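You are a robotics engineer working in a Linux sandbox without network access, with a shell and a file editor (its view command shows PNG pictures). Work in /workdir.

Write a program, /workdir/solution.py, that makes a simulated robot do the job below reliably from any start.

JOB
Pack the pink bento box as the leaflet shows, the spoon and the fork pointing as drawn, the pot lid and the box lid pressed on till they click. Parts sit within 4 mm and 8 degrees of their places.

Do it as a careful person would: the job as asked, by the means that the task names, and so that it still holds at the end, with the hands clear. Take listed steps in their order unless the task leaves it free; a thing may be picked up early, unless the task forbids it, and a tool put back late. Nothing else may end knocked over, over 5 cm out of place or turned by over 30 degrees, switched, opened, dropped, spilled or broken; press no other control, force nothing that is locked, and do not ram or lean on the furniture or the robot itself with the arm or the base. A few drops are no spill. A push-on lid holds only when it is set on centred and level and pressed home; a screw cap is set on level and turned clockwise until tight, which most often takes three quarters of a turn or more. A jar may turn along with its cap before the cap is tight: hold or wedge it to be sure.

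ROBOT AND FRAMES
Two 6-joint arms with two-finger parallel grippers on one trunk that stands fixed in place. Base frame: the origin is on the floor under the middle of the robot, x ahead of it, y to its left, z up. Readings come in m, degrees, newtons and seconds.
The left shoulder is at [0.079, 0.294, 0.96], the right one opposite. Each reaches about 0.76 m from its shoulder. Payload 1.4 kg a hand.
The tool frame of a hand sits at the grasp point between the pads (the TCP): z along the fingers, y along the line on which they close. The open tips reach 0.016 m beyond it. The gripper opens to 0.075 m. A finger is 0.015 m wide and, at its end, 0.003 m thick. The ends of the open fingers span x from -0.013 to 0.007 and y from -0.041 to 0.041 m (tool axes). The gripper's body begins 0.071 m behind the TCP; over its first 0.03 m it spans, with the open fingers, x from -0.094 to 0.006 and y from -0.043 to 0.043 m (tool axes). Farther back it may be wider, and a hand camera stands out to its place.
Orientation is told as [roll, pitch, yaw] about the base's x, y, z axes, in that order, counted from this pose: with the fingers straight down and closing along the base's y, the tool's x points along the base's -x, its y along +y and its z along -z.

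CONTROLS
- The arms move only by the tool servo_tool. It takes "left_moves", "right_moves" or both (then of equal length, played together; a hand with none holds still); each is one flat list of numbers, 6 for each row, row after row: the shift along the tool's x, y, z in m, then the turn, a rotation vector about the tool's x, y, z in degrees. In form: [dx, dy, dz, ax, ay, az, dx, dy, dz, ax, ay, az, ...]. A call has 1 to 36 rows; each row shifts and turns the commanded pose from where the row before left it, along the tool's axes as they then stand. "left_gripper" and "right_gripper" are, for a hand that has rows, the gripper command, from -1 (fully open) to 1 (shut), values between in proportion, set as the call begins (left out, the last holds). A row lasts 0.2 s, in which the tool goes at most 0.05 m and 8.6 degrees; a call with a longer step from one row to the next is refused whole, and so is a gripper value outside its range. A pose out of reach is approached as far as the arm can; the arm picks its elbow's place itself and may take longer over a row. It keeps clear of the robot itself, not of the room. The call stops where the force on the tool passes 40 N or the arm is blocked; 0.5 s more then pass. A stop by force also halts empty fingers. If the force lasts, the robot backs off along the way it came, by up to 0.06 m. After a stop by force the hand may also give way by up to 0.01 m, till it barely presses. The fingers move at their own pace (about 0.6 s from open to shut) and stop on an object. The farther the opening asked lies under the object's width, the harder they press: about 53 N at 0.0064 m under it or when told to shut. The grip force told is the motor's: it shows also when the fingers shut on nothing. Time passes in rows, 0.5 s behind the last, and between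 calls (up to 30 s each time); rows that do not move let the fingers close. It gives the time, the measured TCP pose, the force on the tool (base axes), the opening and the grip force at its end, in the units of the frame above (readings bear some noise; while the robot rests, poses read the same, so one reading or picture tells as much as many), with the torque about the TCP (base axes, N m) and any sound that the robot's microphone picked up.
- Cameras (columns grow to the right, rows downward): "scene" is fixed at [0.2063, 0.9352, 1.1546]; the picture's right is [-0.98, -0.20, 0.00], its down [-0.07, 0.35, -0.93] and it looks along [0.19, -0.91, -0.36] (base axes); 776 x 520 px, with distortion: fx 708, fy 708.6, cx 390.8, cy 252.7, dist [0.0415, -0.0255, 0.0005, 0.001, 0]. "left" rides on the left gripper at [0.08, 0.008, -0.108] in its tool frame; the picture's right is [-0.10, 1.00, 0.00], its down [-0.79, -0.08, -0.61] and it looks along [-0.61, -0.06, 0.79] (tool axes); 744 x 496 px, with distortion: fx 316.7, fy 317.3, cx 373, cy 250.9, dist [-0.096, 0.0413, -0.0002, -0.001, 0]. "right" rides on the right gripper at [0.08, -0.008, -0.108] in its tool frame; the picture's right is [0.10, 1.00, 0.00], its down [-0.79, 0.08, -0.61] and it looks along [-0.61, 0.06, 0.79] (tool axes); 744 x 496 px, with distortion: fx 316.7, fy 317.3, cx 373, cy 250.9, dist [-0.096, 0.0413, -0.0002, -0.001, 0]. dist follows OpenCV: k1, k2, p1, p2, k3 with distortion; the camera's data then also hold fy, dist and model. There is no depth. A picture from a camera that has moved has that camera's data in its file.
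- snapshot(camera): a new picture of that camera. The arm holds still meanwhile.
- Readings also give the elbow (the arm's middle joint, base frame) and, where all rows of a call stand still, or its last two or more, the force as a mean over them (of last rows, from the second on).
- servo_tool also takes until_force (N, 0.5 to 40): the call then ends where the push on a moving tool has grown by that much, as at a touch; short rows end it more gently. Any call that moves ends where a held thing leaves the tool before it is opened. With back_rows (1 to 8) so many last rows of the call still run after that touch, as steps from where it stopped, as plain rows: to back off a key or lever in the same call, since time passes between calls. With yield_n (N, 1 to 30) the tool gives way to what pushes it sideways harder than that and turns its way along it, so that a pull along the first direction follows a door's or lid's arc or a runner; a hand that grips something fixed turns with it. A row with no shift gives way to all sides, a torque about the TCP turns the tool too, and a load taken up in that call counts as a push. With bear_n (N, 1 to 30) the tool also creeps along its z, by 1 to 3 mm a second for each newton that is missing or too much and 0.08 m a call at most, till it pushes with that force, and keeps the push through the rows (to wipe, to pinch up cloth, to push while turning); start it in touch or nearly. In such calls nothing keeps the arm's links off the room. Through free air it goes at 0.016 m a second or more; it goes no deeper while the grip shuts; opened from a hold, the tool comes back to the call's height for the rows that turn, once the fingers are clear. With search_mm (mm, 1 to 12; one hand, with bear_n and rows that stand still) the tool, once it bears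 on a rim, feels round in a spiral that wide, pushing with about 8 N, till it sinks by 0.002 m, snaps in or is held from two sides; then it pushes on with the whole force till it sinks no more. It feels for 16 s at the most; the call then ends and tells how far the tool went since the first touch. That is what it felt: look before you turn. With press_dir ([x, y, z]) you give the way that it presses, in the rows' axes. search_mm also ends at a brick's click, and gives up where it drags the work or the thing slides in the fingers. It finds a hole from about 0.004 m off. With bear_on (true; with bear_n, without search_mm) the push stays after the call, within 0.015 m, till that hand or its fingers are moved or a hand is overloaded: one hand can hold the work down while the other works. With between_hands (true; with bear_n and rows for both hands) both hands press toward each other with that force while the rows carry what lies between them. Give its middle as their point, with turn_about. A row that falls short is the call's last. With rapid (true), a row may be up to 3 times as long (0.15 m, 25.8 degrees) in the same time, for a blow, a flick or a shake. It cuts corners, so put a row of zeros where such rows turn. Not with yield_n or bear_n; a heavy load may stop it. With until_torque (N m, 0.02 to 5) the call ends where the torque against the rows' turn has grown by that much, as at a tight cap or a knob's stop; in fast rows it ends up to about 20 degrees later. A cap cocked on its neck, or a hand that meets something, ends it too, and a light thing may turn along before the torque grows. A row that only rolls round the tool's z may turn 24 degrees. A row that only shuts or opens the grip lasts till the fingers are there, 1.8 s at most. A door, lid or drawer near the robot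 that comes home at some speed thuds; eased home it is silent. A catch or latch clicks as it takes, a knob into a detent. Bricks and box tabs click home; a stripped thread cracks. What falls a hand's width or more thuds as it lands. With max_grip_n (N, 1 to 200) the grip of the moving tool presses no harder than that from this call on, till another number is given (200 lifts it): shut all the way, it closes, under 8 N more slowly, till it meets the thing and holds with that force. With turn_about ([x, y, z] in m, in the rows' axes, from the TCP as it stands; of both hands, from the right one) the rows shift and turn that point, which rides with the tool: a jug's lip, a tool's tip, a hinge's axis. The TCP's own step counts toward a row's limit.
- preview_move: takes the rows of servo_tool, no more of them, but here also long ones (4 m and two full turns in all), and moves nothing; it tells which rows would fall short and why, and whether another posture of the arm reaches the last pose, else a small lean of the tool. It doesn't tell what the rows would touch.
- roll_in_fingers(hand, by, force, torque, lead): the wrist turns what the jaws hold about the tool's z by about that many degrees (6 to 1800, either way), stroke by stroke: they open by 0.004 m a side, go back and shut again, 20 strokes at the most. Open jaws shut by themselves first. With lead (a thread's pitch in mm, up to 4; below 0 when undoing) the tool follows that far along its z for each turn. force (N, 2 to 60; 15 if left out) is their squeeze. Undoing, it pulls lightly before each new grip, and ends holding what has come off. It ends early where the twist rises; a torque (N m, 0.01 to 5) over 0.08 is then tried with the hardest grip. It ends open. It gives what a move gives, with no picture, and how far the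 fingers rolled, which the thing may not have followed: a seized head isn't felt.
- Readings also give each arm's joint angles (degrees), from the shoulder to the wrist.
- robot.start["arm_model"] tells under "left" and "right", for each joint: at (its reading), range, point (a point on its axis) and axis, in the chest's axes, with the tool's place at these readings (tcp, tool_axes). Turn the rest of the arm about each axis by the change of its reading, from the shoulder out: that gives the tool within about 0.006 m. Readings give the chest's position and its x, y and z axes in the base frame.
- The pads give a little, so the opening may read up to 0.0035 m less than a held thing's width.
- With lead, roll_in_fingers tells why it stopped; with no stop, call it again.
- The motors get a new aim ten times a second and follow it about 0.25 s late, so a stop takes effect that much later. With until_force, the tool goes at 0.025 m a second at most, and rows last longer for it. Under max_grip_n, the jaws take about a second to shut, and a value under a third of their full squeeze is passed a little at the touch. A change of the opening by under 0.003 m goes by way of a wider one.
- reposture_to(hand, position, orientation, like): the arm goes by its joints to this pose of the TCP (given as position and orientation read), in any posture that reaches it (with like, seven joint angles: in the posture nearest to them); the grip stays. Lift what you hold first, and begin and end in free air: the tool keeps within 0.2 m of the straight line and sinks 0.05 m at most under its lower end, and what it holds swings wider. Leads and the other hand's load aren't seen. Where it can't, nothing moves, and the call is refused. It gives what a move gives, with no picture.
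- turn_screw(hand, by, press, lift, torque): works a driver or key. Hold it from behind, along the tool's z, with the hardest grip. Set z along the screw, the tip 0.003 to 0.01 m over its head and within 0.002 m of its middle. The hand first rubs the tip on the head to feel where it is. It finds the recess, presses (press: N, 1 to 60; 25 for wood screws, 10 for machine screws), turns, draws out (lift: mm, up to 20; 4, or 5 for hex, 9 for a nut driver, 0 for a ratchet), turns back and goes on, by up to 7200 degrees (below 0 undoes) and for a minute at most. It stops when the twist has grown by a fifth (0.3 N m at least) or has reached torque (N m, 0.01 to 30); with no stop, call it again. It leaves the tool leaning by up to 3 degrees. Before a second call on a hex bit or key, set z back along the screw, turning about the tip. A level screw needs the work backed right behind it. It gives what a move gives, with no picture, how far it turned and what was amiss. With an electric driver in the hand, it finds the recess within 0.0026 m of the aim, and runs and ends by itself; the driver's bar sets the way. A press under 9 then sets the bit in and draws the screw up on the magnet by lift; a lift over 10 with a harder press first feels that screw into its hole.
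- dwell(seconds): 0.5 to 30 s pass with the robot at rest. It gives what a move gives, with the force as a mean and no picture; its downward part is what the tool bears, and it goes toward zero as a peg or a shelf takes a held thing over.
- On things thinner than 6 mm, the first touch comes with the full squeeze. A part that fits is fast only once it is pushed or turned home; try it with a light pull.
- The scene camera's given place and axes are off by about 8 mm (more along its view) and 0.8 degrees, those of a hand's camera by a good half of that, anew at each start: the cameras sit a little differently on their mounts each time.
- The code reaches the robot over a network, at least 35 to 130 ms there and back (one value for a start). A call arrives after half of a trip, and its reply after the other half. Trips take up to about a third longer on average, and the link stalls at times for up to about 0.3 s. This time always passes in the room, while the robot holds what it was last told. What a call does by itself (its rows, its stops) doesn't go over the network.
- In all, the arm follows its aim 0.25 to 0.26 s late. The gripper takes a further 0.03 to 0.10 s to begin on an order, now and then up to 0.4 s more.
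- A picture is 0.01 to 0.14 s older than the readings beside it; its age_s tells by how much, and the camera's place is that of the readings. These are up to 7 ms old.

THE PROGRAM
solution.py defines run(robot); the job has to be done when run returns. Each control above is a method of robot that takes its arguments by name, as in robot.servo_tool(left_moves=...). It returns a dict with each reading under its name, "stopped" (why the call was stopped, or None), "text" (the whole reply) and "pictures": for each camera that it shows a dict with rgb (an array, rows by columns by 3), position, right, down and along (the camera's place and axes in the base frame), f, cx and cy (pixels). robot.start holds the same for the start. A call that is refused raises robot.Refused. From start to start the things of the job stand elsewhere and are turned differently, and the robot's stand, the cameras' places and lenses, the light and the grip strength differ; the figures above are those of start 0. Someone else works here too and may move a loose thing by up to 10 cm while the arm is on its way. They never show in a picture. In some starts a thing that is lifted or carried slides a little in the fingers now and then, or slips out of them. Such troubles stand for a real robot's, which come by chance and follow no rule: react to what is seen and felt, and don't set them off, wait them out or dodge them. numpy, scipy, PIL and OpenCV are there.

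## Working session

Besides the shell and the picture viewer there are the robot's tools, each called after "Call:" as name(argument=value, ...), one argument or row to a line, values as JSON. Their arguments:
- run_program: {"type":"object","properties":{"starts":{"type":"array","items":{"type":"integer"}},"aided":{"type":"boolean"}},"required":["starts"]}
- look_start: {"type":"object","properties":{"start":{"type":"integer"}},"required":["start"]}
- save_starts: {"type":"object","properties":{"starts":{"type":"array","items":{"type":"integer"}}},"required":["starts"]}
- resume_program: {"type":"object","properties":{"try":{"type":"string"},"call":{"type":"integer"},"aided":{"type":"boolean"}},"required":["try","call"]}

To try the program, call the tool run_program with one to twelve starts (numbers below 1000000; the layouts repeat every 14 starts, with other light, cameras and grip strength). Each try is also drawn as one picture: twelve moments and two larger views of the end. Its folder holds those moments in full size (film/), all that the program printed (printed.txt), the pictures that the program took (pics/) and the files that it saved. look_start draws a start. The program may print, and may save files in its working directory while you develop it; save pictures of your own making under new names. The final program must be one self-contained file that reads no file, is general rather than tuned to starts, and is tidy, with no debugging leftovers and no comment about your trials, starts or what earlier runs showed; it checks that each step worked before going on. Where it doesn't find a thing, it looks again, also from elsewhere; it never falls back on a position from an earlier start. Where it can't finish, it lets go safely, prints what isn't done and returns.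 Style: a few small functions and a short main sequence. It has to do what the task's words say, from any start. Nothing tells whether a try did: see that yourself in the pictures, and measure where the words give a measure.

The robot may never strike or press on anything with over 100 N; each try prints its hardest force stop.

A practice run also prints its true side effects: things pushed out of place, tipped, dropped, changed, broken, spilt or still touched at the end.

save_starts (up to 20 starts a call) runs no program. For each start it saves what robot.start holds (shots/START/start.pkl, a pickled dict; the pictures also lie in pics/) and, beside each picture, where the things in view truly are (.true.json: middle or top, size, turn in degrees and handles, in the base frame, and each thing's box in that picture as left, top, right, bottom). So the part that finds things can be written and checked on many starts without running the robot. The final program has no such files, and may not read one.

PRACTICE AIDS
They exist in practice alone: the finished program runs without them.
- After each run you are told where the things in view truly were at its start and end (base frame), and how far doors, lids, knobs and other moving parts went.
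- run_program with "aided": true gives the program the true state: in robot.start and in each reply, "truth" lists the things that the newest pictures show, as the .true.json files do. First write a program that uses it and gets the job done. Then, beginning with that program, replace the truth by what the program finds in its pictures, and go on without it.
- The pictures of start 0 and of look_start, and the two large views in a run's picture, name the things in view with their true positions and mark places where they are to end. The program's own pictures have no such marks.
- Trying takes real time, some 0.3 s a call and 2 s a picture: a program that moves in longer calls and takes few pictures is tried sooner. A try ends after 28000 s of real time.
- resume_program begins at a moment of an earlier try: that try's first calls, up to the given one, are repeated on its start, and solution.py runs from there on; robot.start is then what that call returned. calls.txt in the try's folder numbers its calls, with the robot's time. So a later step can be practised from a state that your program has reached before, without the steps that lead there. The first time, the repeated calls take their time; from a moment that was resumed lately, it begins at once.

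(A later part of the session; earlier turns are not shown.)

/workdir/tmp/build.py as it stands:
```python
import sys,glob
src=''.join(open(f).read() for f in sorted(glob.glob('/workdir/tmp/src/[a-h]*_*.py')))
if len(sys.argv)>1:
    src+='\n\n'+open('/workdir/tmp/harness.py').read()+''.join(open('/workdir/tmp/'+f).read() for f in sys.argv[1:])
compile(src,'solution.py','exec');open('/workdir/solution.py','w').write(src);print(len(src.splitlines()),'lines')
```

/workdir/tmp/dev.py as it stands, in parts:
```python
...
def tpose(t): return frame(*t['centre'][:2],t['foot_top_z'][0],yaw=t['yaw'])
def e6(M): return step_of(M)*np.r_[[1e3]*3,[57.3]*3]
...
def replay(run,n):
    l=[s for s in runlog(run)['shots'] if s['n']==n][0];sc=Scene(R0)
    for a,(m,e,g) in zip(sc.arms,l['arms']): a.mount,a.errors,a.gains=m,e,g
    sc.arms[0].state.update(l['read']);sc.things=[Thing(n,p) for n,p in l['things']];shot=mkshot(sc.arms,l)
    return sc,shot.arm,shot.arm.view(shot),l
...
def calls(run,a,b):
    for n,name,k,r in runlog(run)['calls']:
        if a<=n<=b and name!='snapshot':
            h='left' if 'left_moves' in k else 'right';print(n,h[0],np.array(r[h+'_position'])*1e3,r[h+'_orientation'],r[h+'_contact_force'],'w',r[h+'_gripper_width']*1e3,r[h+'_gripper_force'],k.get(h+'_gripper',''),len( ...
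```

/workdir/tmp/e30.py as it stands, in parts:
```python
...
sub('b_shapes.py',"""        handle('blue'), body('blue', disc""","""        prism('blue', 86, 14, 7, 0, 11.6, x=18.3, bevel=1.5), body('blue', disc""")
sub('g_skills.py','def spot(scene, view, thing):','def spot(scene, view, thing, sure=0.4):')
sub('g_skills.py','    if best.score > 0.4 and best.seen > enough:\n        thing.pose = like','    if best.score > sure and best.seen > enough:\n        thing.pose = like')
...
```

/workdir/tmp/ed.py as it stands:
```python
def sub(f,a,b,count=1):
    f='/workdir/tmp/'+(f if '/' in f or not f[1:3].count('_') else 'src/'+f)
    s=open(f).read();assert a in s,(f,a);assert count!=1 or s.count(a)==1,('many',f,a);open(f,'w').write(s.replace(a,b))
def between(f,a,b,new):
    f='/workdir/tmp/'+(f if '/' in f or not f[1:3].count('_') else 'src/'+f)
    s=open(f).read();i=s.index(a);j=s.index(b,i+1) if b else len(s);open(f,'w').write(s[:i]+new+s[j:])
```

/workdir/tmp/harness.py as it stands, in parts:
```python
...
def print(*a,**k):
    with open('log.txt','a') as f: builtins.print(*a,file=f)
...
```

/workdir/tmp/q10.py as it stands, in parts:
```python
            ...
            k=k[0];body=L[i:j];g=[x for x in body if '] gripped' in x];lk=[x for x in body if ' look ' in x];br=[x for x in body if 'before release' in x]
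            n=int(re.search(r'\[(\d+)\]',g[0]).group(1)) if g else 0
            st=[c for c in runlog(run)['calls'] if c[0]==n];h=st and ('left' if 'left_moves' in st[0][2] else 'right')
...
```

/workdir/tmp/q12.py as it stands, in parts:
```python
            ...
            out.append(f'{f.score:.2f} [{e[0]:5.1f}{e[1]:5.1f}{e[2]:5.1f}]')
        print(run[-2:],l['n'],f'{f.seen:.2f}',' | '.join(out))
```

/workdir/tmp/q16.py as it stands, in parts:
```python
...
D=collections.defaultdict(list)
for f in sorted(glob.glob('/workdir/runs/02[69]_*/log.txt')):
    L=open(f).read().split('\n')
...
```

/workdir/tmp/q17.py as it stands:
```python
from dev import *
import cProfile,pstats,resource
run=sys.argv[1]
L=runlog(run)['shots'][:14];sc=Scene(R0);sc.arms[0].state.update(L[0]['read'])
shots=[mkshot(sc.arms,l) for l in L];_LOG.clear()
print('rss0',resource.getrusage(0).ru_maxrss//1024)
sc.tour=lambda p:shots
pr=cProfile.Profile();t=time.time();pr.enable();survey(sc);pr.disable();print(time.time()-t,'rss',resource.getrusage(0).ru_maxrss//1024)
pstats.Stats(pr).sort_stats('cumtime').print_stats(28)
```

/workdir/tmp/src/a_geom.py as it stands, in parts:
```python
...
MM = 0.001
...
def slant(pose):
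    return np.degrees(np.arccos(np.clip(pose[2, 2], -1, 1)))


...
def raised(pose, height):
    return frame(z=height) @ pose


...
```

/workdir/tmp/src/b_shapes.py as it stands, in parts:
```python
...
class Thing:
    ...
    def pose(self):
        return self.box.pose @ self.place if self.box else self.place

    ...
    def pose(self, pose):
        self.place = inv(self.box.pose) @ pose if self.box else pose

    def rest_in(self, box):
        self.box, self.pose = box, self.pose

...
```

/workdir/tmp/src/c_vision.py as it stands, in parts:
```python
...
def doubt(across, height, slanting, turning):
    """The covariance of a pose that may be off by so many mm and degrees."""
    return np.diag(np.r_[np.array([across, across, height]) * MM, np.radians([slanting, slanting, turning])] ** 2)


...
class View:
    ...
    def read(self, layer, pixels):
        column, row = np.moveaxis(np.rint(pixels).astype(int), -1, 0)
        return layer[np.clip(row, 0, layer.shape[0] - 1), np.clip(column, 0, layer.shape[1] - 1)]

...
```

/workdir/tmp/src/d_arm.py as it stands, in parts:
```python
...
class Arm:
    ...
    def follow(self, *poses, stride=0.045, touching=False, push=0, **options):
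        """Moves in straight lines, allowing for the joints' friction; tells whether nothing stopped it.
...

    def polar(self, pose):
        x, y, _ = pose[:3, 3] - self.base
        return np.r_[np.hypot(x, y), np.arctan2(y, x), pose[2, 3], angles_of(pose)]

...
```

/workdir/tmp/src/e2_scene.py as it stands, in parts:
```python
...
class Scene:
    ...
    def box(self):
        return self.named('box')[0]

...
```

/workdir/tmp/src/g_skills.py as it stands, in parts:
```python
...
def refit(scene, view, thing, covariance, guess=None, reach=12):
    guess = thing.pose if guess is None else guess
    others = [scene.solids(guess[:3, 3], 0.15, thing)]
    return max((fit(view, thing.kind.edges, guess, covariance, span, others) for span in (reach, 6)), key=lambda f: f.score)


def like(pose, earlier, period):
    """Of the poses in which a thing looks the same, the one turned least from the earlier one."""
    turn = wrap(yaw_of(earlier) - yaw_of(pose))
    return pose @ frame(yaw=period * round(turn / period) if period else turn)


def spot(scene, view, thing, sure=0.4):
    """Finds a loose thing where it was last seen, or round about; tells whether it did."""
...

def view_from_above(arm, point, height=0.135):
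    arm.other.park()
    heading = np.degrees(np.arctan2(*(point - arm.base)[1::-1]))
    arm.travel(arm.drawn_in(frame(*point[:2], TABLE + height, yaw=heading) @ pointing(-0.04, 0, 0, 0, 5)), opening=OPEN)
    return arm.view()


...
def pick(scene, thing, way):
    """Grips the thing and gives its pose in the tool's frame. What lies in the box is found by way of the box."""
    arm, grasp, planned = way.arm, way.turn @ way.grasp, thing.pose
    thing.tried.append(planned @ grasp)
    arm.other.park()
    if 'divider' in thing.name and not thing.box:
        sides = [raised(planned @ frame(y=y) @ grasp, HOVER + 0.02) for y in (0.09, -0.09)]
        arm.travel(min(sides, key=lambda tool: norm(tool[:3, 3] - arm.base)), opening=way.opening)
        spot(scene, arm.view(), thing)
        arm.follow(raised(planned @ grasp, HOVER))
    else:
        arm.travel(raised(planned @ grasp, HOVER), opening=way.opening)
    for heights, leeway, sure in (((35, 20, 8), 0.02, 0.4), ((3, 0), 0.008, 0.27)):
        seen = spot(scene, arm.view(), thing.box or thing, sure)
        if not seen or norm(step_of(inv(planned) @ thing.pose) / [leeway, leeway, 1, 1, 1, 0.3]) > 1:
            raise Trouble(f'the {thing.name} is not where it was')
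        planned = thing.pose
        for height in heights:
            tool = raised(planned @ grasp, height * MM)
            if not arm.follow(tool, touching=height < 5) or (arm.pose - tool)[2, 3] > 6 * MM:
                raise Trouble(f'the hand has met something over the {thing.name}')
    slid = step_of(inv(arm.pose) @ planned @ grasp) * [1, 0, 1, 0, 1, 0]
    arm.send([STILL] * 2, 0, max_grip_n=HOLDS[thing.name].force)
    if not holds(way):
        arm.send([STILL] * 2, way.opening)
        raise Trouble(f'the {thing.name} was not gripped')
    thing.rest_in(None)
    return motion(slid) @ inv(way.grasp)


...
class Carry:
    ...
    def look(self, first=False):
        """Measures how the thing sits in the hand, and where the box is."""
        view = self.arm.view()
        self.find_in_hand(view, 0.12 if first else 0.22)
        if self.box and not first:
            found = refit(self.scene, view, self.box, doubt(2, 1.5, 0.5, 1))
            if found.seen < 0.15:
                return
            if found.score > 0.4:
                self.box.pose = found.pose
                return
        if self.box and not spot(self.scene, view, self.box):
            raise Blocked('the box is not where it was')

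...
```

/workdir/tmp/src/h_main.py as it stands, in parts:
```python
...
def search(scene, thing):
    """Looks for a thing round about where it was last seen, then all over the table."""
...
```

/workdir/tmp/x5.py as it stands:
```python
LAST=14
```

```bash
cd /workdir/tmp; sed -i 's/;_LOG.clear()//' q17.py; export OMP_NUM_THREADS=1 OPENBLAS_NUM_THREADS=1; python q17.py 030_start57 | cut -c1-150; sed -n 25,130p src/a_geom.py
```

```text
rss0 175
86.8281180858612 rss 514
         12462749 function calls (12462677 primitive calls) in 86.817 seconds

   Ordered by: cumulative time
   List reduced from 378 to 28 due to restriction <28>

   ncalls  tottime  percall  cumtime  percall filename:lineno(function)
        1    0.002    0.002   86.819   86.819 /workdir/tmp/src/h_main.py:29(survey)
      280    0.078    0.000   77.221    0.276 /workdir/tmp/src/e_scene.py:35(sightings)
        1    0.001    0.001   64.016   64.016 /workdir/tmp/src/e2_scene.py:102(take_stock)
       15    0.006    0.000   63.602    4.240 /workdir/tmp/src/e2_scene.py:85(gather)
     1007    4.490    0.004   49.531    0.049 /workdir/tmp/src/c_vision.py:151(candidates)
     7630   30.350    0.004   30.350    0.004 {filter2D}
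      745    1.863    0.003   28.604    0.038 /workdir/tmp/src/c_vision.py:125(fit)
        1    0.000    0.000   21.073   21.073 /workdir/tmp/src/e_scene.py:60(calibrate_arms)
     4992    1.479    0.000   15.167    0.003 /workdir/tmp/src/c_vision.py:89(edge_marks)
        1    0.005    0.005   14.097   14.097 /workdir/tmp/src/e_scene.py:44(landmarks)
    66597    6.462    0.000   11.571    0.000 /workdir/tmp/src/c_vision.py:42(project)
    42871    2.046    0.000    7.052    0.000 /workdir/tmp/src/a_geom.py:42(step_of)
      865    0.605    0.001    6.851    0.008 /workdir/tmp/src/e_scene.py:64(misfit)
   363206    5.189    0.000    5.189    0.000 {method 'reduce' of 'numpy.ufunc' objects}
     5005    0.149    0.000    4.993    0.001 /workdir/tmp/src/c_vision.py:57(sees)
     5005    2.152    0.000    4.285    0.001 /workdir/tmp/src/a_geom.py:121(blocked)


# ---------------------------------------------------------------- geometry

def frame(x=0.0, y=0.0, z=0.0, roll=0.0, pitch=0.0, yaw=0.0):
    pose = np.eye(4)
    pose[:3, :3] = Rotation.from_euler('xyz', [roll, pitch, yaw], degrees=True).as_matrix()
    pose[:3, 3] = x, y, z
    return pose


def motion(step):
    """The pose for a shift and a rotation vector."""
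    pose = np.eye(4)
    pose[:3, :3] = cv2.Rodrigues(np.array(step[3:], float))[0]
    pose[:3, 3] = step[:3]
    return pose


def step_of(pose):
    return np.r_[pose[:3, 3], Rotation.from_matrix(pose[:3, :3]).as_rotvec()]


def apply(pose, points):
    return np.asarray(points) @ pose[:3, :3].T + pose[:3, 3]


def unit(vectors):
    return vectors / (norm(vectors, axis=-1, keepdims=True) + 1e-12)


def cross(a, b):
    return a[..., [1, 2, 0]] * b[..., [2, 0, 1]] - a[..., [2, 0, 1]] * b[..., [1, 2, 0]]


def wrap(degrees, period=360):
    return (degrees + period / 2) % period - period / 2


def yaw_of(pose):
    return np.degrees(np.arctan2(pose[1, 0] - pose[0, 1], pose[0, 0] + pose[1, 1]))


def slant(pose):
    return np.degrees(np.arccos(np.clip(pose[2, 2], -1, 1)))


def levelled(pose):
    return frame(*pose[:3, 3], yaw=yaw_of(pose))


def pointing(x, y, z, yaw, tilt=0.0, lean=0.0):
    """A tool pose: the fingers point down, tilted ahead and leaning to the left."""
    return frame(x, y, z, yaw=yaw) @ frame(roll=lean) @ frame(pitch=-tilt) @ DOWNWARD


def angles_of(tool):
    """Yaw, tilt and lean of a tool pose."""
    yaw, lean, pitch = Rotation.from_matrix((tool @ DOWNWARD)[:3, :3]).as_euler('ZXY', degrees=True)
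    return np.array([yaw, -pitch, lean])


def raised(pose, height):
    return frame(z=height) @ pose


def ring(length, width, radius, z, x=0.0, y=0.0, steps=10):
    """A level rounded rectangle, anticlockwise; given in mm."""
    angle = np.radians(np.arange(4)[:, None] * 90 + np.linspace(0, 90, steps if radius else 1))
    corner = np.array([[1, 1], [-1, 1], [-1, -1], [1, -1]]) * [length / 2 - radius, width / 2 - radius]
    xy = corner[:, None] + radius * np.stack([np.cos(angle), np.sin(angle)], -1) + [x, y]
    return np.c_[xy.reshape(-1, 2), np.full(angle.size, z)] * MM


def disc(diameter, z):
    return ring(diameter, diameter, diameter / 2, z)


def solid(corners):
    """The 22 planes, repeated as needed, that bound a convex body with few faces."""
    return np.resize(np.unique(ConvexHull(corners).equations.round(6), axis=0), (22, 4))


def block(length, width, radius, low, high, x=0.0, y=0.0):
    return solid(np.vstack([ring(length, width, radius, z, x, y, steps=5) for z in (low, high)]))


def walls(length, width, radius, thickness, height):
    rings = [ring(length - 2 * cut, width - 2 * cut, radius - cut, z, steps=3) for cut in (0, thickness) for z in (0, height)]
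    return [solid(np.vstack([r[[i - 1, i]] for r in rings])) for i in range(12) if norm(rings[0][i] - rings[0][i - 1]) > MM]


def gap(solids, points):
    """About how far each point lies outside the nearest of the solids."""
    planes, ends = solids.swapaxes(0, 1).astype('f4'), np.vstack([points.T, np.ones(len(points))]).astype('f4')
    return reduce(np.maximum, (plane @ ends for plane in planes)).min(0)


def blocked(solids, eye, points):
    """Whether a solid stands between the eye and each point."""
    start = solids @ np.r_[eye, 1]
    end = np.tensordot(np.c_[points + 4 * MM * unit(eye - points), np.ones(len(points))], solids, (1, 2))
    through = start / (start - end + 1e-12)
    enter = np.where(start > 0, np.where(end > 0, 9, through), 0).max(2)
    leave = np.where((start <= 0) & (end > 0), through, 1).min(2)
    return (enter < leave).any(1)
```

```bash
cd /workdir/tmp; export OMP_NUM_THREADS=1 OPENBLAS_NUM_THREADS=1; python - <<'E'
from ed import *
sub('a_geom.py',"""def slant(pose):
    return np.degrees(np.arccos(np.clip(pose[2, 2], -1, 1)))


""","")
E
awk "/== step 1 /,/== step 2 /" ../runs/030_start57/log.txt | head -24 | cut -c1-200; grep -A14 "SHIFT cup" ../runs/030_start67/log.txt | cut -c1-250; grep -B12 "END fork" ../runs/030_start67/log.txt | cut -c1-250
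```

```text
== step 1 short divider call 126 t=231 cpu=145
  plan short divider left 1.3 [586. 272. 788. -90.  20.   0.] b30 -> 0.1 [361.  44. 789.  -0.  20.  -1.] b98 
   [129] fit short divider 0.96/0.77 moved [0.1 -0.7 -1.9 -0.2 -0.0 -0.3] true [0.7 -0.7 -1.9 -0.2 -0.0 0.1] tilt 0
   [131] fit short divider 0.84/1.00 moved [0.0 -2.7 -0.0 0.9 0.0 -0.0] true [0.7 -3.4 -1.9 0.7 -0.0 0.1] tilt 0
Trying again: the hand has met something over the short divider.
   [141] fit short divider 0.96/0.88 moved [0.8 1.4 -1.0 -0.3 0.0 0.0] true [1.5 -2.1 -1.0 -0.3 0.0 0.1] tilt 0
  plan short divider left 2.2 [587. 265. 788.  90.  15.  -7.] b48 -> 0.1 [362.  44. 789.  -0.  15.  -1.] b93 
   [143] fit short divider 0.97/0.85 moved [-1.6 0.6 -2.3 -0.2 -0.0 -0.3] true [-0.1 -1.4 -2.3 -0.2 -0.0 -0.2] tilt 0
   [145] fit short divider 0.89/0.83 moved [0.0 1.5 0.0 0.1 0.0 0.2] true [-0.1 0.1 -2.3 -0.1 -0.0 -0.0] tilt 0
   [149] fit short divider 0.86/0.82 moved [0.0 -0.4 0.0 0.3 0.0 -0.2] true [-0.0 -0.4 -2.3 0.2 -0.0 -0.2] tilt 0
   [152] gripped w 2.4 slid [0.6 0.0 2.3 0.0 0.1 0.0]
   [156] fit box 0.93/0.80 moved [-0.3 0.3 1.4 -0.4 -0.1 -0.2] true [1.3 4.3 2.1 0.9 -0.4 -0.5] tilt 0
   [156] look 0.59,0.59,0.59/0.53 [-2.3 -0.1 -0.5 -0.2 -0.5 -0.2] true [-14.3 0.0 72.0] yaw 1.0 tilt 1 off [-17.3 0.3 71.3 0.1 1.7 1.0] F [0.1 0.0 1.2] w 2.4
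   [157] go z64.0 x-9.0 off [-8.4 -1.4 61.8 -0.2 -0.4 -0.1] F [-0.3 0.8 0.7] w 2.4
   [158] go z58.0 x-9.0 off [-9.0 -1.2 58.3 -0.1 0.0 -0.0] F [0.4 -0.3 1.1] w 2.4
   [159] go z46.0 x-9.0 off [-7.5 -0.0 44.7 -0.1 -0.2 -0.1] F [0.7 -0.4 1.4] w 2.4
   [160] goT z46.0 x-1.0 off [-1.1 -1.1 45.5 0.0 -0.0 0.1] F [0.5 -0.7 0.1] w 2.4
   [161] goT z46.0 x4.5 off [1.0 0.4 47.4 0.1 0.4 0.2] F [2.3 -1.3 -1.0] w 2.4
   [162] go z46.0 x1.0 y0.0 off [0.8 -0.3 45.6 0.1 0.1 0.1] F [-1.8 1.5 0.0] w 2.4
   [163] fit box 0.91/0.84 moved [1.7 -0.5 0.2 0.2 0.4 0.3] true [-0.0 2.8 2.3 1.2 -0.0 -0.1] tilt 0
   [163] look 0.49,0.49,0.49/0.53 [1.1 0.0 -0.1 -0.0 0.6 0.2] true [-0.3 -1.0 47.0] yaw -1.0 tilt 0 off [0.3 0.1 45.4 -0.2 -0.9 -0.4] F [-1.8 1.5 0.0] w 2.4
   [164] go z42.0 x0.3 y0.0 off [0.5 0.4 42.2 -0.2 -0.3 -0.1] F [2.3 -2.0 0.0] w 2.4
   [165] go z39.0 x0.3 y0.0 off [0.4 -0.3 38.4 0.1 -0.0 0.1] F [0.9 -1.0 1.0] w 2.4
   [166] goT z27.0 x0.3 y0.0 off [0.3 0.7 27.8 -0.2 -0.0 -0.0] F [-0.7 -0.6 0.5] w 2.4
  SHIFT cup [1.7 -0.6]
   [437] fit box 0.90/0.46 moved [0.1 -1.4 0.1 -1.1 -0.1 -0.2] true [-0.3 -0.5 0.7 -0.4 -0.4 0.6] tilt 0
   [441] fit box 0.66/0.47 moved [-7.3 5.0 2.1 1.2 -0.5 0.4] true [-7.7 4.4 2.7 0.8 -0.9 1.0] tilt 0
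Trying again: the cup is not where it was.
   [444] fit box 0.78/0.93 moved [6.2 -1.3 -2.4 -1.1 0.7 -0.9] true [-1.5 3.3 0.4 -0.4 -0.2 0.2] tilt 0
   [444] INSPECT r roll 0.56/0.80 [0.1 -2.1]=[-0.2 -2.0 0.0]; roll 0.59/0.73 [1.2 -0.2]=[0.9 -0.2 0.0]; roll 0.63/0.74 [-0.5 2.0]=[-0.1 2.7 0.0]; roll 0.59/0.91 [-0.0 -2.0]=[-0.1 -1.5 0.0]; cup 0.97/0.92 [2.2 -2.3]=[2.2 -1.5 0.0]; pot lid 0.87/1.00 [
  END tomato [1.3 2.5 0.0] yaw 0.0 tilt 0
  ALL [-1.0 0.0 0.0] [-1.3 1.3 0.0] [-0.2 -2.0 0.0] [0.9 -0.2 0.0] [-0.1 2.7 0.0] [-0.1 -1.5 0.0] [1.2 0.9 0.0] [2.2 -1.5 0.0] [1.2 0.9 1.0] [1.3 2.5 0.0]
== step 10 deck call 443 t=856 cpu=208
  plan deck right 0.1 [ 362. -254.  771.   90.   20.    0.] b111 -> 0.7 [391.  -3. 808.   1.  20.   0.] b75 
   [446] fit deck 1.00/0.62 moved [1.8 -4.0 1.9 0.3 -0.3 -0.1] true [-1.3 -2.0 1.9 0.3 -0.3 0.2] tilt 0
   [450] fit deck 1.00/0.57 moved [-0.0 -0.4 -0.7 0.1 0.0 0.1] true [-1.3 -2.4 1.2 0.4 -0.3 0.3] tilt 0
   [453] gripped w 5.2 slid [-0.9 0.0 -1.1 0.0 0.2 0.0]
   [457] fit box 0.87/0.29 moved [-0.3 -2.5 0.3 0.2 0.0 0.3] true [-1.7 0.8 0.7 -0.1 -0.1 0.5] tilt 0
   [457] look 0.59,0.59,0.59/0.62 [1.0 -0.1 -0.6 -0.0 -0.3 0.1] true [0.2 128.0 47.0] yaw 0.0 tilt 1 off [1.8 127.4 49.5 -0.8 -0.2 -0.4] F [0.8 -0.5 0.1] w 5.2
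   [486] go z23.5 off [-1.7 1.1 23.9 -0.1 0.1 -0.3] F [0.4 -2.7 -0.7] w 13.6
   [487] go z16.5 x-0.0 y0.0 off [-2.0 -0.3 18.1 -0.3 0.4 0.0] F [-0.6 0.2 1.0] w 13.6
   [488] fit box 0.91/0.43 moved [-0.6 0.3 -0.8 0.7 0.0 0.1] true [-0.6 0.4 0.2 0.8 -0.2 -0.2] tilt 0
   [488] look 0.55,0.56,0.62/0.83 [-0.1 -0.0 -0.2 -0.0 -0.3 0.1] true [-3.1 -0.9 16.5] yaw -1.0 tilt 3 off [-1.6 0.1 19.6 -1.0 0.7 -0.1] F [-0.6 0.2 1.0] w 13.6
   [489] go z12.5 x-0.0 y0.0 off [-0.5 1.3 10.7 0.2 -0.3 -0.2] F [-0.6 -3.0 -0.1] w 13.6
   [490] go z9.5 x-0.0 y0.0 off [-0.0 -0.7 11.4 0.1 -0.2 0.0] F [0.5 -0.3 -0.7] w 13.6
   [491] goT z-2.5 x-0.0 y0.0 off [-1.2 -1.0 1.3 -0.3 0.2 0.1] F [1.1 1.0 4.0] w 13.6
   [492] fit box 0.92/0.45 moved [0.1 -0.2 -0.1 -0.4 -0.1 -0.2] true [-0.6 0.2 0.1 0.4 -0.3 -0.4] tilt 0
   [492] look 0.55,0.56,0.61/0.83 [-0.9 0.0 -0.1 -0.0 0.9 -0.0] true [-3.1 -1.9 0.5] yaw 0.0 tilt 1 off [-1.6 -1.2 1.5 0.1 -0.6 0.2] F [1.1 1.0 4.0] w 13.6
   [493] goT z-3.0 x-0.0 y-1.2 off [-1.6 -1.9 2.0 -0.4 0.4 0.3] F [2.3 1.5 2.1] w 13.6
   [499] fit box 0.81/0.93 moved [-0.2 1.8 0.0 -1.0 0.1 -0.2] true [-0.8 2.0 0.2 -0.6 -0.2 -0.6] tilt 0
   [499] INSPECT r fork 0.62/1.00 [-1.4 -0.9]=[-3.1 -0.9 0.5]
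  END fork [-3.1 -0.9 0.5] yaw 0.0 tilt 0
```

```bash
cd /workdir/tmp; export OMP_NUM_THREADS=1 OPENBLAS_NUM_THREADS=1; cat > q18.py <<'E'
from dev import *
import re
calls('030_start57',129,136)
for d in sorted(glob.glob('/workdir/runs/02[69]_*')+glob.glob('/workdir/runs/030_*')):
    run=d.split('/')[-1];L=open(d+'/log.txt').read().split('\n')
    for i,l in enumerate(L):
        if l.startswith('  SHIFT') and 'fit box' in L[i+1] and 'fit box' in L[i+2]:
            n1,n2=[int(re.search(r'\[(\d+)\]',x)[1]) for x in L[i+1:i+3]]
            if n1==n2: continue
            sc,a,v,s=replay(run,n2);box=sc.box;T=[t for t in s['truth'] if 'pink' in t['name']]
            if not T: continue
            T=like(tpose(T[0]),box.pose,180)
            for t in sc.things:
                if t is not box and (abs((inv(box.pose)@t.pose)[:2,3])<[.085,.055]).all(): t.rest_in(box)
            out=[]
            for pr,re_ in ((doubt(6,2,.5,4),24),(doubt(2,1.5,.5,1),12),(doubt(1,1,.3,.5),6)):
                f=refit(sc,v,box,pr,reach=re_);out.append(f'{f.score:.2f} {e6(inv(T)@f.pose)[:3].round(1)}')
            print(run[-2:],n2,f'{f.seen:.2f}','first',e6(inv(T)@box.pose)[:3].round(1),' | '.join(out))
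E
python q18.py
```

```text
130 l [588.5 270.6 852.8] [4.7, -22.0, -93.1] [-4.7, -0.8, -1.1] w 24.299999999999997 0.1  16 
132 l [597.  269.4 830.2] [4.9, -21.8, -93.3] [-4.6, -0.3, 0.8] w 24.299999999999997 0.1  3 
133 l [590.4 270.8 810.1] [3.1, -21.9, -92.5] [4.6, 0.1, -1.4] w 24.299999999999997 0.0  4 
134 l [595.9 269.1 807.2] [4.5, -21.8, -93.4] [2.2, -0.7, 1.6] w 24.299999999999997 0.1  2 
135 l [595.8 269.8 807.4] [4.5, -21.8, -93.3] [1.0, -0.6, 1.1] w 24.299999999999997 0.0  1 
136 l [601.6 270.4 824.2] [4.6, -21.9, -93.4] [-0.9, 0.6, -2.3] w 24.299999999999997 0.0  22 
42 281 0.36 first [0.6 0.8 0.1] 0.76 [-0.5  2.1 -0. ] | 0.76 [-0.4  2.1 -0. ] | 0.76 [-0.1  2.  -0. ]
43 303 0.46 first [-1.4  3.8  1.9] 0.56 [-6.8  1.2  1.1] | 0.54 [-1.8  1.8  1.3] | 0.41 [-1.4  4.3  1.5]
43 418 0.35 first [-0.   3.3  2.3] 0.88 [1.5 4.3 2.3] | 0.87 [0.7 4.3 2.3] | 0.86 [0.3 4.1 2.2]
44 470 0.42 first [ 0.6 -0.7  1.1] 0.94 [ 0.8 -1.7  1. ] | 0.94 [ 0.8 -1.7  1. ] | 0.94 [ 0.9 -1.8  1. ]
46 386 0.43 first [-0.1 -0.1  1.2] 0.83 [1.  1.6 1.2] | 0.83 [1.  1.6 1.2] | 0.75 [-0.   1.6  1.2]
46 407 0.71 first [ 0.2 -0.4  1. ] 0.82 [-0.6 -0.5  0.6] | 0.82 [-0.6 -0.5  0.6] | 0.81 [-0.6 -0.5  0.6]
46 420 0.42 first [ 0.7 -0.1  0.5] 0.91 [2.1 0.4 1.1] | 0.92 [1.9 0.4 1.1] | 0.91 [1.7 0.3 1.1]
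46 537 0.60 first [ 1.2 -0.9  0.1] 0.77 [ 0.   0.3 -0.2] | 0.77 [-0.   0.2 -0.1] | 0.72 [ 0.2  0.  -0.2]
46 558 0.79 first [0.3 1.3 1.3] 0.72 [0.8 2.4 1. ] | 0.71 [0.7 2.2 1.1] | 0.70 [0.3 1.5 1.3]
46 578 0.69 first [1.7 1.3 1.5] 0.87 [1.  0.9 0.9] | 0.87 [1.  0.9 0.9] | 0.87 [1.  0.9 0.9]
46 601 0.59 first [ 0.9 -0.6 -0.1] 0.79 [-0.7  1.2 -0.1] | 0.78 [-0.7  1.2 -0.1] | 0.73 [-0.5  1.2 -0.1]
47 376 0.35 first [ 0.3 -1.3  1.1] 0.81 [0.  1.9 1. ] | 0.81 [-0.1  1.9  0.9] | 0.80 [-0.1  1.3  0.9]
47 490 0.35 first [-0.1 -0.8  0.9] 0.79 [ 0.7 -1.5  0.9] | 0.80 [ 0.7 -1.6  0.9] | 0.79 [ 0.5 -1.5  0.9]
47 675 0.67 first [ 0.5 -0.8  1. ] 0.85 [-0.1 -1.2  1.3] | 0.85 [-0.1 -1.2  1.3] | 0.86 [-0.1 -1.2  1.3]
47 748 0.81 first [ 0.7 -1.1  0.8] 0.71 [-0.3 -0.7  0.7] | 0.72 [-0.3 -0.7  0.7] | 0.72 [-0.3 -0.8  0.7]
50 349 0.43 first [-1.1 -0.9  0.4] 0.88 [-1.9 -1.9  0.4] | 0.88 [-1.9 -1.9  0.4] | 0.78 [-1.6 -1.8  0.3]
50 376 0.44 first [-1.2  2.8  0.5] 0.57 [-6.1 -1.9 -0.2] | 0.41 [-0.2  1.9  0.5] | 0.41 [-0.7  2.1  0.6]
50 427 0.47 first [ 1.  -2.2  0.3] 0.93 [-0. -2. -0.] | 0.93 [ 0. -2. -0.] | 0.92 [ 0.1 -2.  -0. ]
51 219 0.45 first [1.6 0.6 0.6] 0.94 [1.  0.1 0.5] | 0.94 [1.  0.1 0.5] | 0.91 [2.  0.2 0.5]
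51 242 0.37 first [ 1.2 -0.7  0.6] 0.87 [1.7 0.7 0.5] | 0.86 [1.5 0.7 0.5] | 0.86 [1.3 0.6 0.5]
51 365 0.31 first [-0.9 -0.7  0.4] 0.79 [-0.1 -1.   0.7] | 0.78 [-1.1 -1.1  0.7] | 0.79 [-1.  -1.4  0.7]
51 386 0.40 first [0.6 1.4 0.6] 0.91 [ 0.7 -0.7  0.6] | 0.91 [ 0.8 -0.7  0.6] | 0.91 [ 0.7 -0.7  0.6]
51 411 0.42 first [12.9 16.1  2.6] 0.12 [10.6 12.8  7.6] | 0.11 [10.3 17.4  6.6] | 0.09 [13.1 16.4  2.1]
51 421 0.35 first [-0.1  1.1  0.8] 0.94 [ 1.4  1.3 -0.1] | 0.94 [ 1.2  1.3 -0.1] | 0.94 [ 0.7  1.4 -0.1]
51 442 0.47 first [1.2 1.4 0. ] 0.92 [1.4 1.4 0.2] | 0.92 [1.3 1.4 0.2] | 0.92 [1.4 1.4 0.2]
52 289 0.37 first [-0.8 -1.4  1.6] 0.73 [-1.2 -0.   1.6] | 0.72 [-1.3 -0.   1.6] | 0.72 [-1.1 -0.1  1.5]
52 527 0.72 first [1.9 0.6 2. ] 0.84 [-0.  -0.2  1.5] | 0.83 [ 0.  -0.2  1.5] | 0.62 [ 2.5 -0.3  1.6]
53 351 0.53 first [ 0.3 -0.1  0.8] 0.72 [-0.4 -0.2  0.6] | 0.72 [-0.4 -0.2  0.6] | 0.72 [-0.4 -0.2  0.6]
53 371 0.37 first [-1.1  1.2  1.2] 0.85 [-0.4 -1.1  1. ] | 0.86 [-0.5 -1.1  0.9] | 0.82 [-0.8 -1.1  0.9]
53 392 0.72 first [0.7 2.5 1.7] 0.86 [0.  1.4 2. ] | 0.86 [0.  1.4 2. ] | 0.85 [-0.1  1.4  1.8]
55 232 0.47 first [0.7 3.3 1.2] 0.92 [-0.   4.4  0.8] | 0.92 [-0.   4.4  0.8] | 0.93 [-0.   4.4  0.9]
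55 516 0.57 first [2.5 3.  1.4] 0.91 [-0.1  2.5  0.8] | 0.91 [-0.1  2.5  0.8] | 0.82 [2.2 2.  1.3]
55 542 0.66 first [-0.3  4.8  1.6] 0.90 [-0.3  4.8  1.4] | 0.90 [-0.3  4.8  1.4] | 0.90 [-0.3  4.8  1.4]
61 235 0.42 first [ 2.  -1.   1.6] 0.92 [ 2.1 -1.2  1.5] | 0.92 [ 2.  -1.2  1.5] | 0.92 [ 2.1 -1.2  1.5]
61 258 0.36 first [1.6 0.1 1.5] 0.94 [2.1 1.  1.8] | 0.94 [2.  1.  1.8] | 0.94 [2.  1.  1.8]
61 342 0.35 first [ 1.1 -1.2  2.2] 0.68 [ 0.8 -0.5  2.1] | 0.67 [ 0.9 -0.6  2.1] | 0.68 [ 0.7 -0.4  2. ]
61 516 0.49 first [ 2.2 -1.8  1. ] 0.83 [0.3 0.  1.5] | 0.82 [ 0.5 -0.1  1.5] | 0.82 [ 0.7 -0.2  1.4]
61 537 0.71 first [1.8 1.2 1.3] 0.84 [2.  0.7 1.4] | 0.84 [2.1 0.8 1.4] | 0.84 [2.  0.8 1.2]
61 614 0.44 first [ 0.1 -1.1  2. ] 0.91 [0.8 0.8 1.5] | 0.92 [0.7 0.8 1.5] | 0.91 [0.8 0.8 1.5]
57 211 0.44 first [1.7 2.3 2.3] 0.89 [2.  3.2 1.7] | 0.89 [2.  3.2 1.7] | 0.89 [1.9 3.2 1.7]
67 441 0.48 first [-0.3 -0.5  0.7] 0.66 [-7.7  4.4  2.7] | 0.63 [-6.3  3.4  2.2] | 0.60 [-2.1  0.2  0.8]
```

```bash
cd /workdir/tmp; cat > q19.py <<'E'
import re,glob,numpy as np
n=0
for f in sorted(glob.glob('/workdir/runs/02[69]_*/log.txt')+glob.glob('/workdir/runs/030_*/log.txt')):
    L=open(f).read().split('\n');prev=None;step=''
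    for i,l in enumerate(L):
        if l.startswith('=='): step=l[3:].split(' call')[0]
        m=re.search(r'\[(\d+)\] fit box ([\d.]+)/([\d.]+) moved \[(.*?)\] true \[(.*?)\]',l)
        if m and f'[{m[1]}] look' in L[i+1] and f'[{m[1]}]' not in L[i-1]:
            n+=1
            if float(m[2])<.72 and float(m[3])>.15: print(f[-10:-8],step,m[1],m[2],m[3],'moved',m[4].split()[:3],'true',m[5].split()[:3])
print(n)
E
python q19.py | tr -d "',"
```

```text
42 step 8 pot lid 408 0.59 0.59 moved [-0.4 -0.8 0.1] true [1.5 1.2 1.3]
43 step 5 roll 308 0.45 0.47 moved [-0.4 0.1 1.4] true [-5.3 1.2 2.5]
44 step 0 long divider 95 0.68 0.96 moved [-0.3 -2.3 -0.4] true [0.3 -0.1 1.6]
44 step 0 long divider 99 0.67 0.93 moved [0.5 2.0 0.1] true [1.9 0.9 1.7]
44 step 8 pot lid 346 0.69 0.67 moved [2.1 0.7 -0.2] true [2.9 2.6 2.8]
44 step 8 pot lid 356 0.67 0.65 moved [2.7 2.4 0.3] true [3.0 3.0 3.4]
46 step 9 tomato 511 0.71 0.90 moved [-0.4 -1.2 -0.2] true [-0.2 1.6 1.4]
46 step 9 tomato 563 0.70 0.77 moved [-0.1 -0.2 0.5] true [0.5 2.9 1.6]
47 step 7 cup 579 0.68 0.57 moved [-0.9 0.3 0.2] true [0.4 -1.1 1.1]
47 step 7 cup 601 0.44 0.51 moved [-1.4 0.7 0.7] true [-2.2 0.8 1.9]
48 step 6 pot 311 0.60 0.57 moved [-2.1 -2.2 0.1] true [-0.5 1.1 1.9]
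48 step 9 tomato 401 0.65 0.91 moved [-1.9 -4.0 -0.4] true [-0.5 0.9 2.0]
51 step 0 long divider 137 0.71 0.86 moved [0.3 1.5 -0.4] true [0.2 1.9 0.3]
52 step 4 roll 294 0.71 0.36 moved [-0.6 0.5 1.1] true [-1.8 0.5 2.7]
59 step 0 long divider 141 0.64 0.88 moved [1.8 1.4 -0.3] true [1.6 4.3 0.9]
59 step 1 short divider 193 0.69 0.83 moved [-0.2 0.2 -0.1] true [0.3 3.3 2.2]
59 step 7 cup 365 0.68 0.84 moved [0.2 1.1 -0.3] true [2.4 4.0 1.1]
61 step 5 roll 347 0.69 0.33 moved [1.0 -1.7 1.3] true [1.8 -2.3 3.4]
57 step 0 long divider 114 0.71 0.95 moved [-0.9 -2.6 -0.1] true [-1.4 1.9 2.6]
589
```

```bash
cd /workdir/tmp; export OMP_NUM_THREADS=1 OPENBLAS_NUM_THREADS=1; cat > e33.py <<'E'
from ed import *
sub('d_arm.py',"""    def polar(self, pose):""","""    def descend(self, pose, touching):
        \"\"\"Tells whether the hand got down to the pose. It tries twice, for friction alone may hold it up.\"\"\"
        for _ in range(2):
            done = self.follow(pose, touching=touching)
            if not done or (self.pose - pose)[2, 3] < 6 * MM:
                return done
        return False

    def polar(self, pose):""")
sub('g_skills.py',"""    for heights, leeway, sure in (((35, 20, 8), 0.02, 0.4), ((3, 0), 0.008, 0.27)):
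        seen = spot(scene, arm.view(), thing.box or thing, sure)
""","""    for heights, leeway, close in (((35, 20, 8), 0.02, False), ((3, 0), 0.008, True)):
        view = arm.view()
        if thing.box and close:
            seen = track(scene, view, thing.box)
        else:
            seen = spot(scene, view, thing.box or thing, 0.27 if close else 0.4)
""")
sub('g_skills.py',"""            tool = raised(planned @ grasp, height * MM)
            if not arm.follow(tool, touching=height < 5) or (arm.pose - tool)[2, 3] > 6 * MM:
""","""            if not arm.descend(raised(planned @ grasp, height * MM), touching=close):
""")
sub('g_skills.py',"""def view_from_above(""","""def track(scene, view, box):
    \"\"\"Keeps up with the box from close by, where little of it shows; tells whether it is still there.\"\"\"
    found = refit(scene, view, box, doubt(2, 1.5, 0.5, 1))
    if found.seen > 0.15 and found.score > 0.4:
        box.pose = found.pose
    return found.seen <= 0.15 or found.score > 0.4 or spot(scene, view, box)


def view_from_above(""")
sub('g_skills.py',"""        if self.box and not first:
            found = refit(self.scene, view, self.box, doubt(2, 1.5, 0.5, 1))
            if found.seen < 0.15:
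                return
            if found.score > 0.4:
                self.box.pose = found.pose
                return
        if self.box and not spot(self.scene, view, self.box):
""","""        if self.box and not (spot if first else track)(self.scene, view, self.box):
""")
E
python e33.py; python build.py x5.py
```

```text
1631 lines
```

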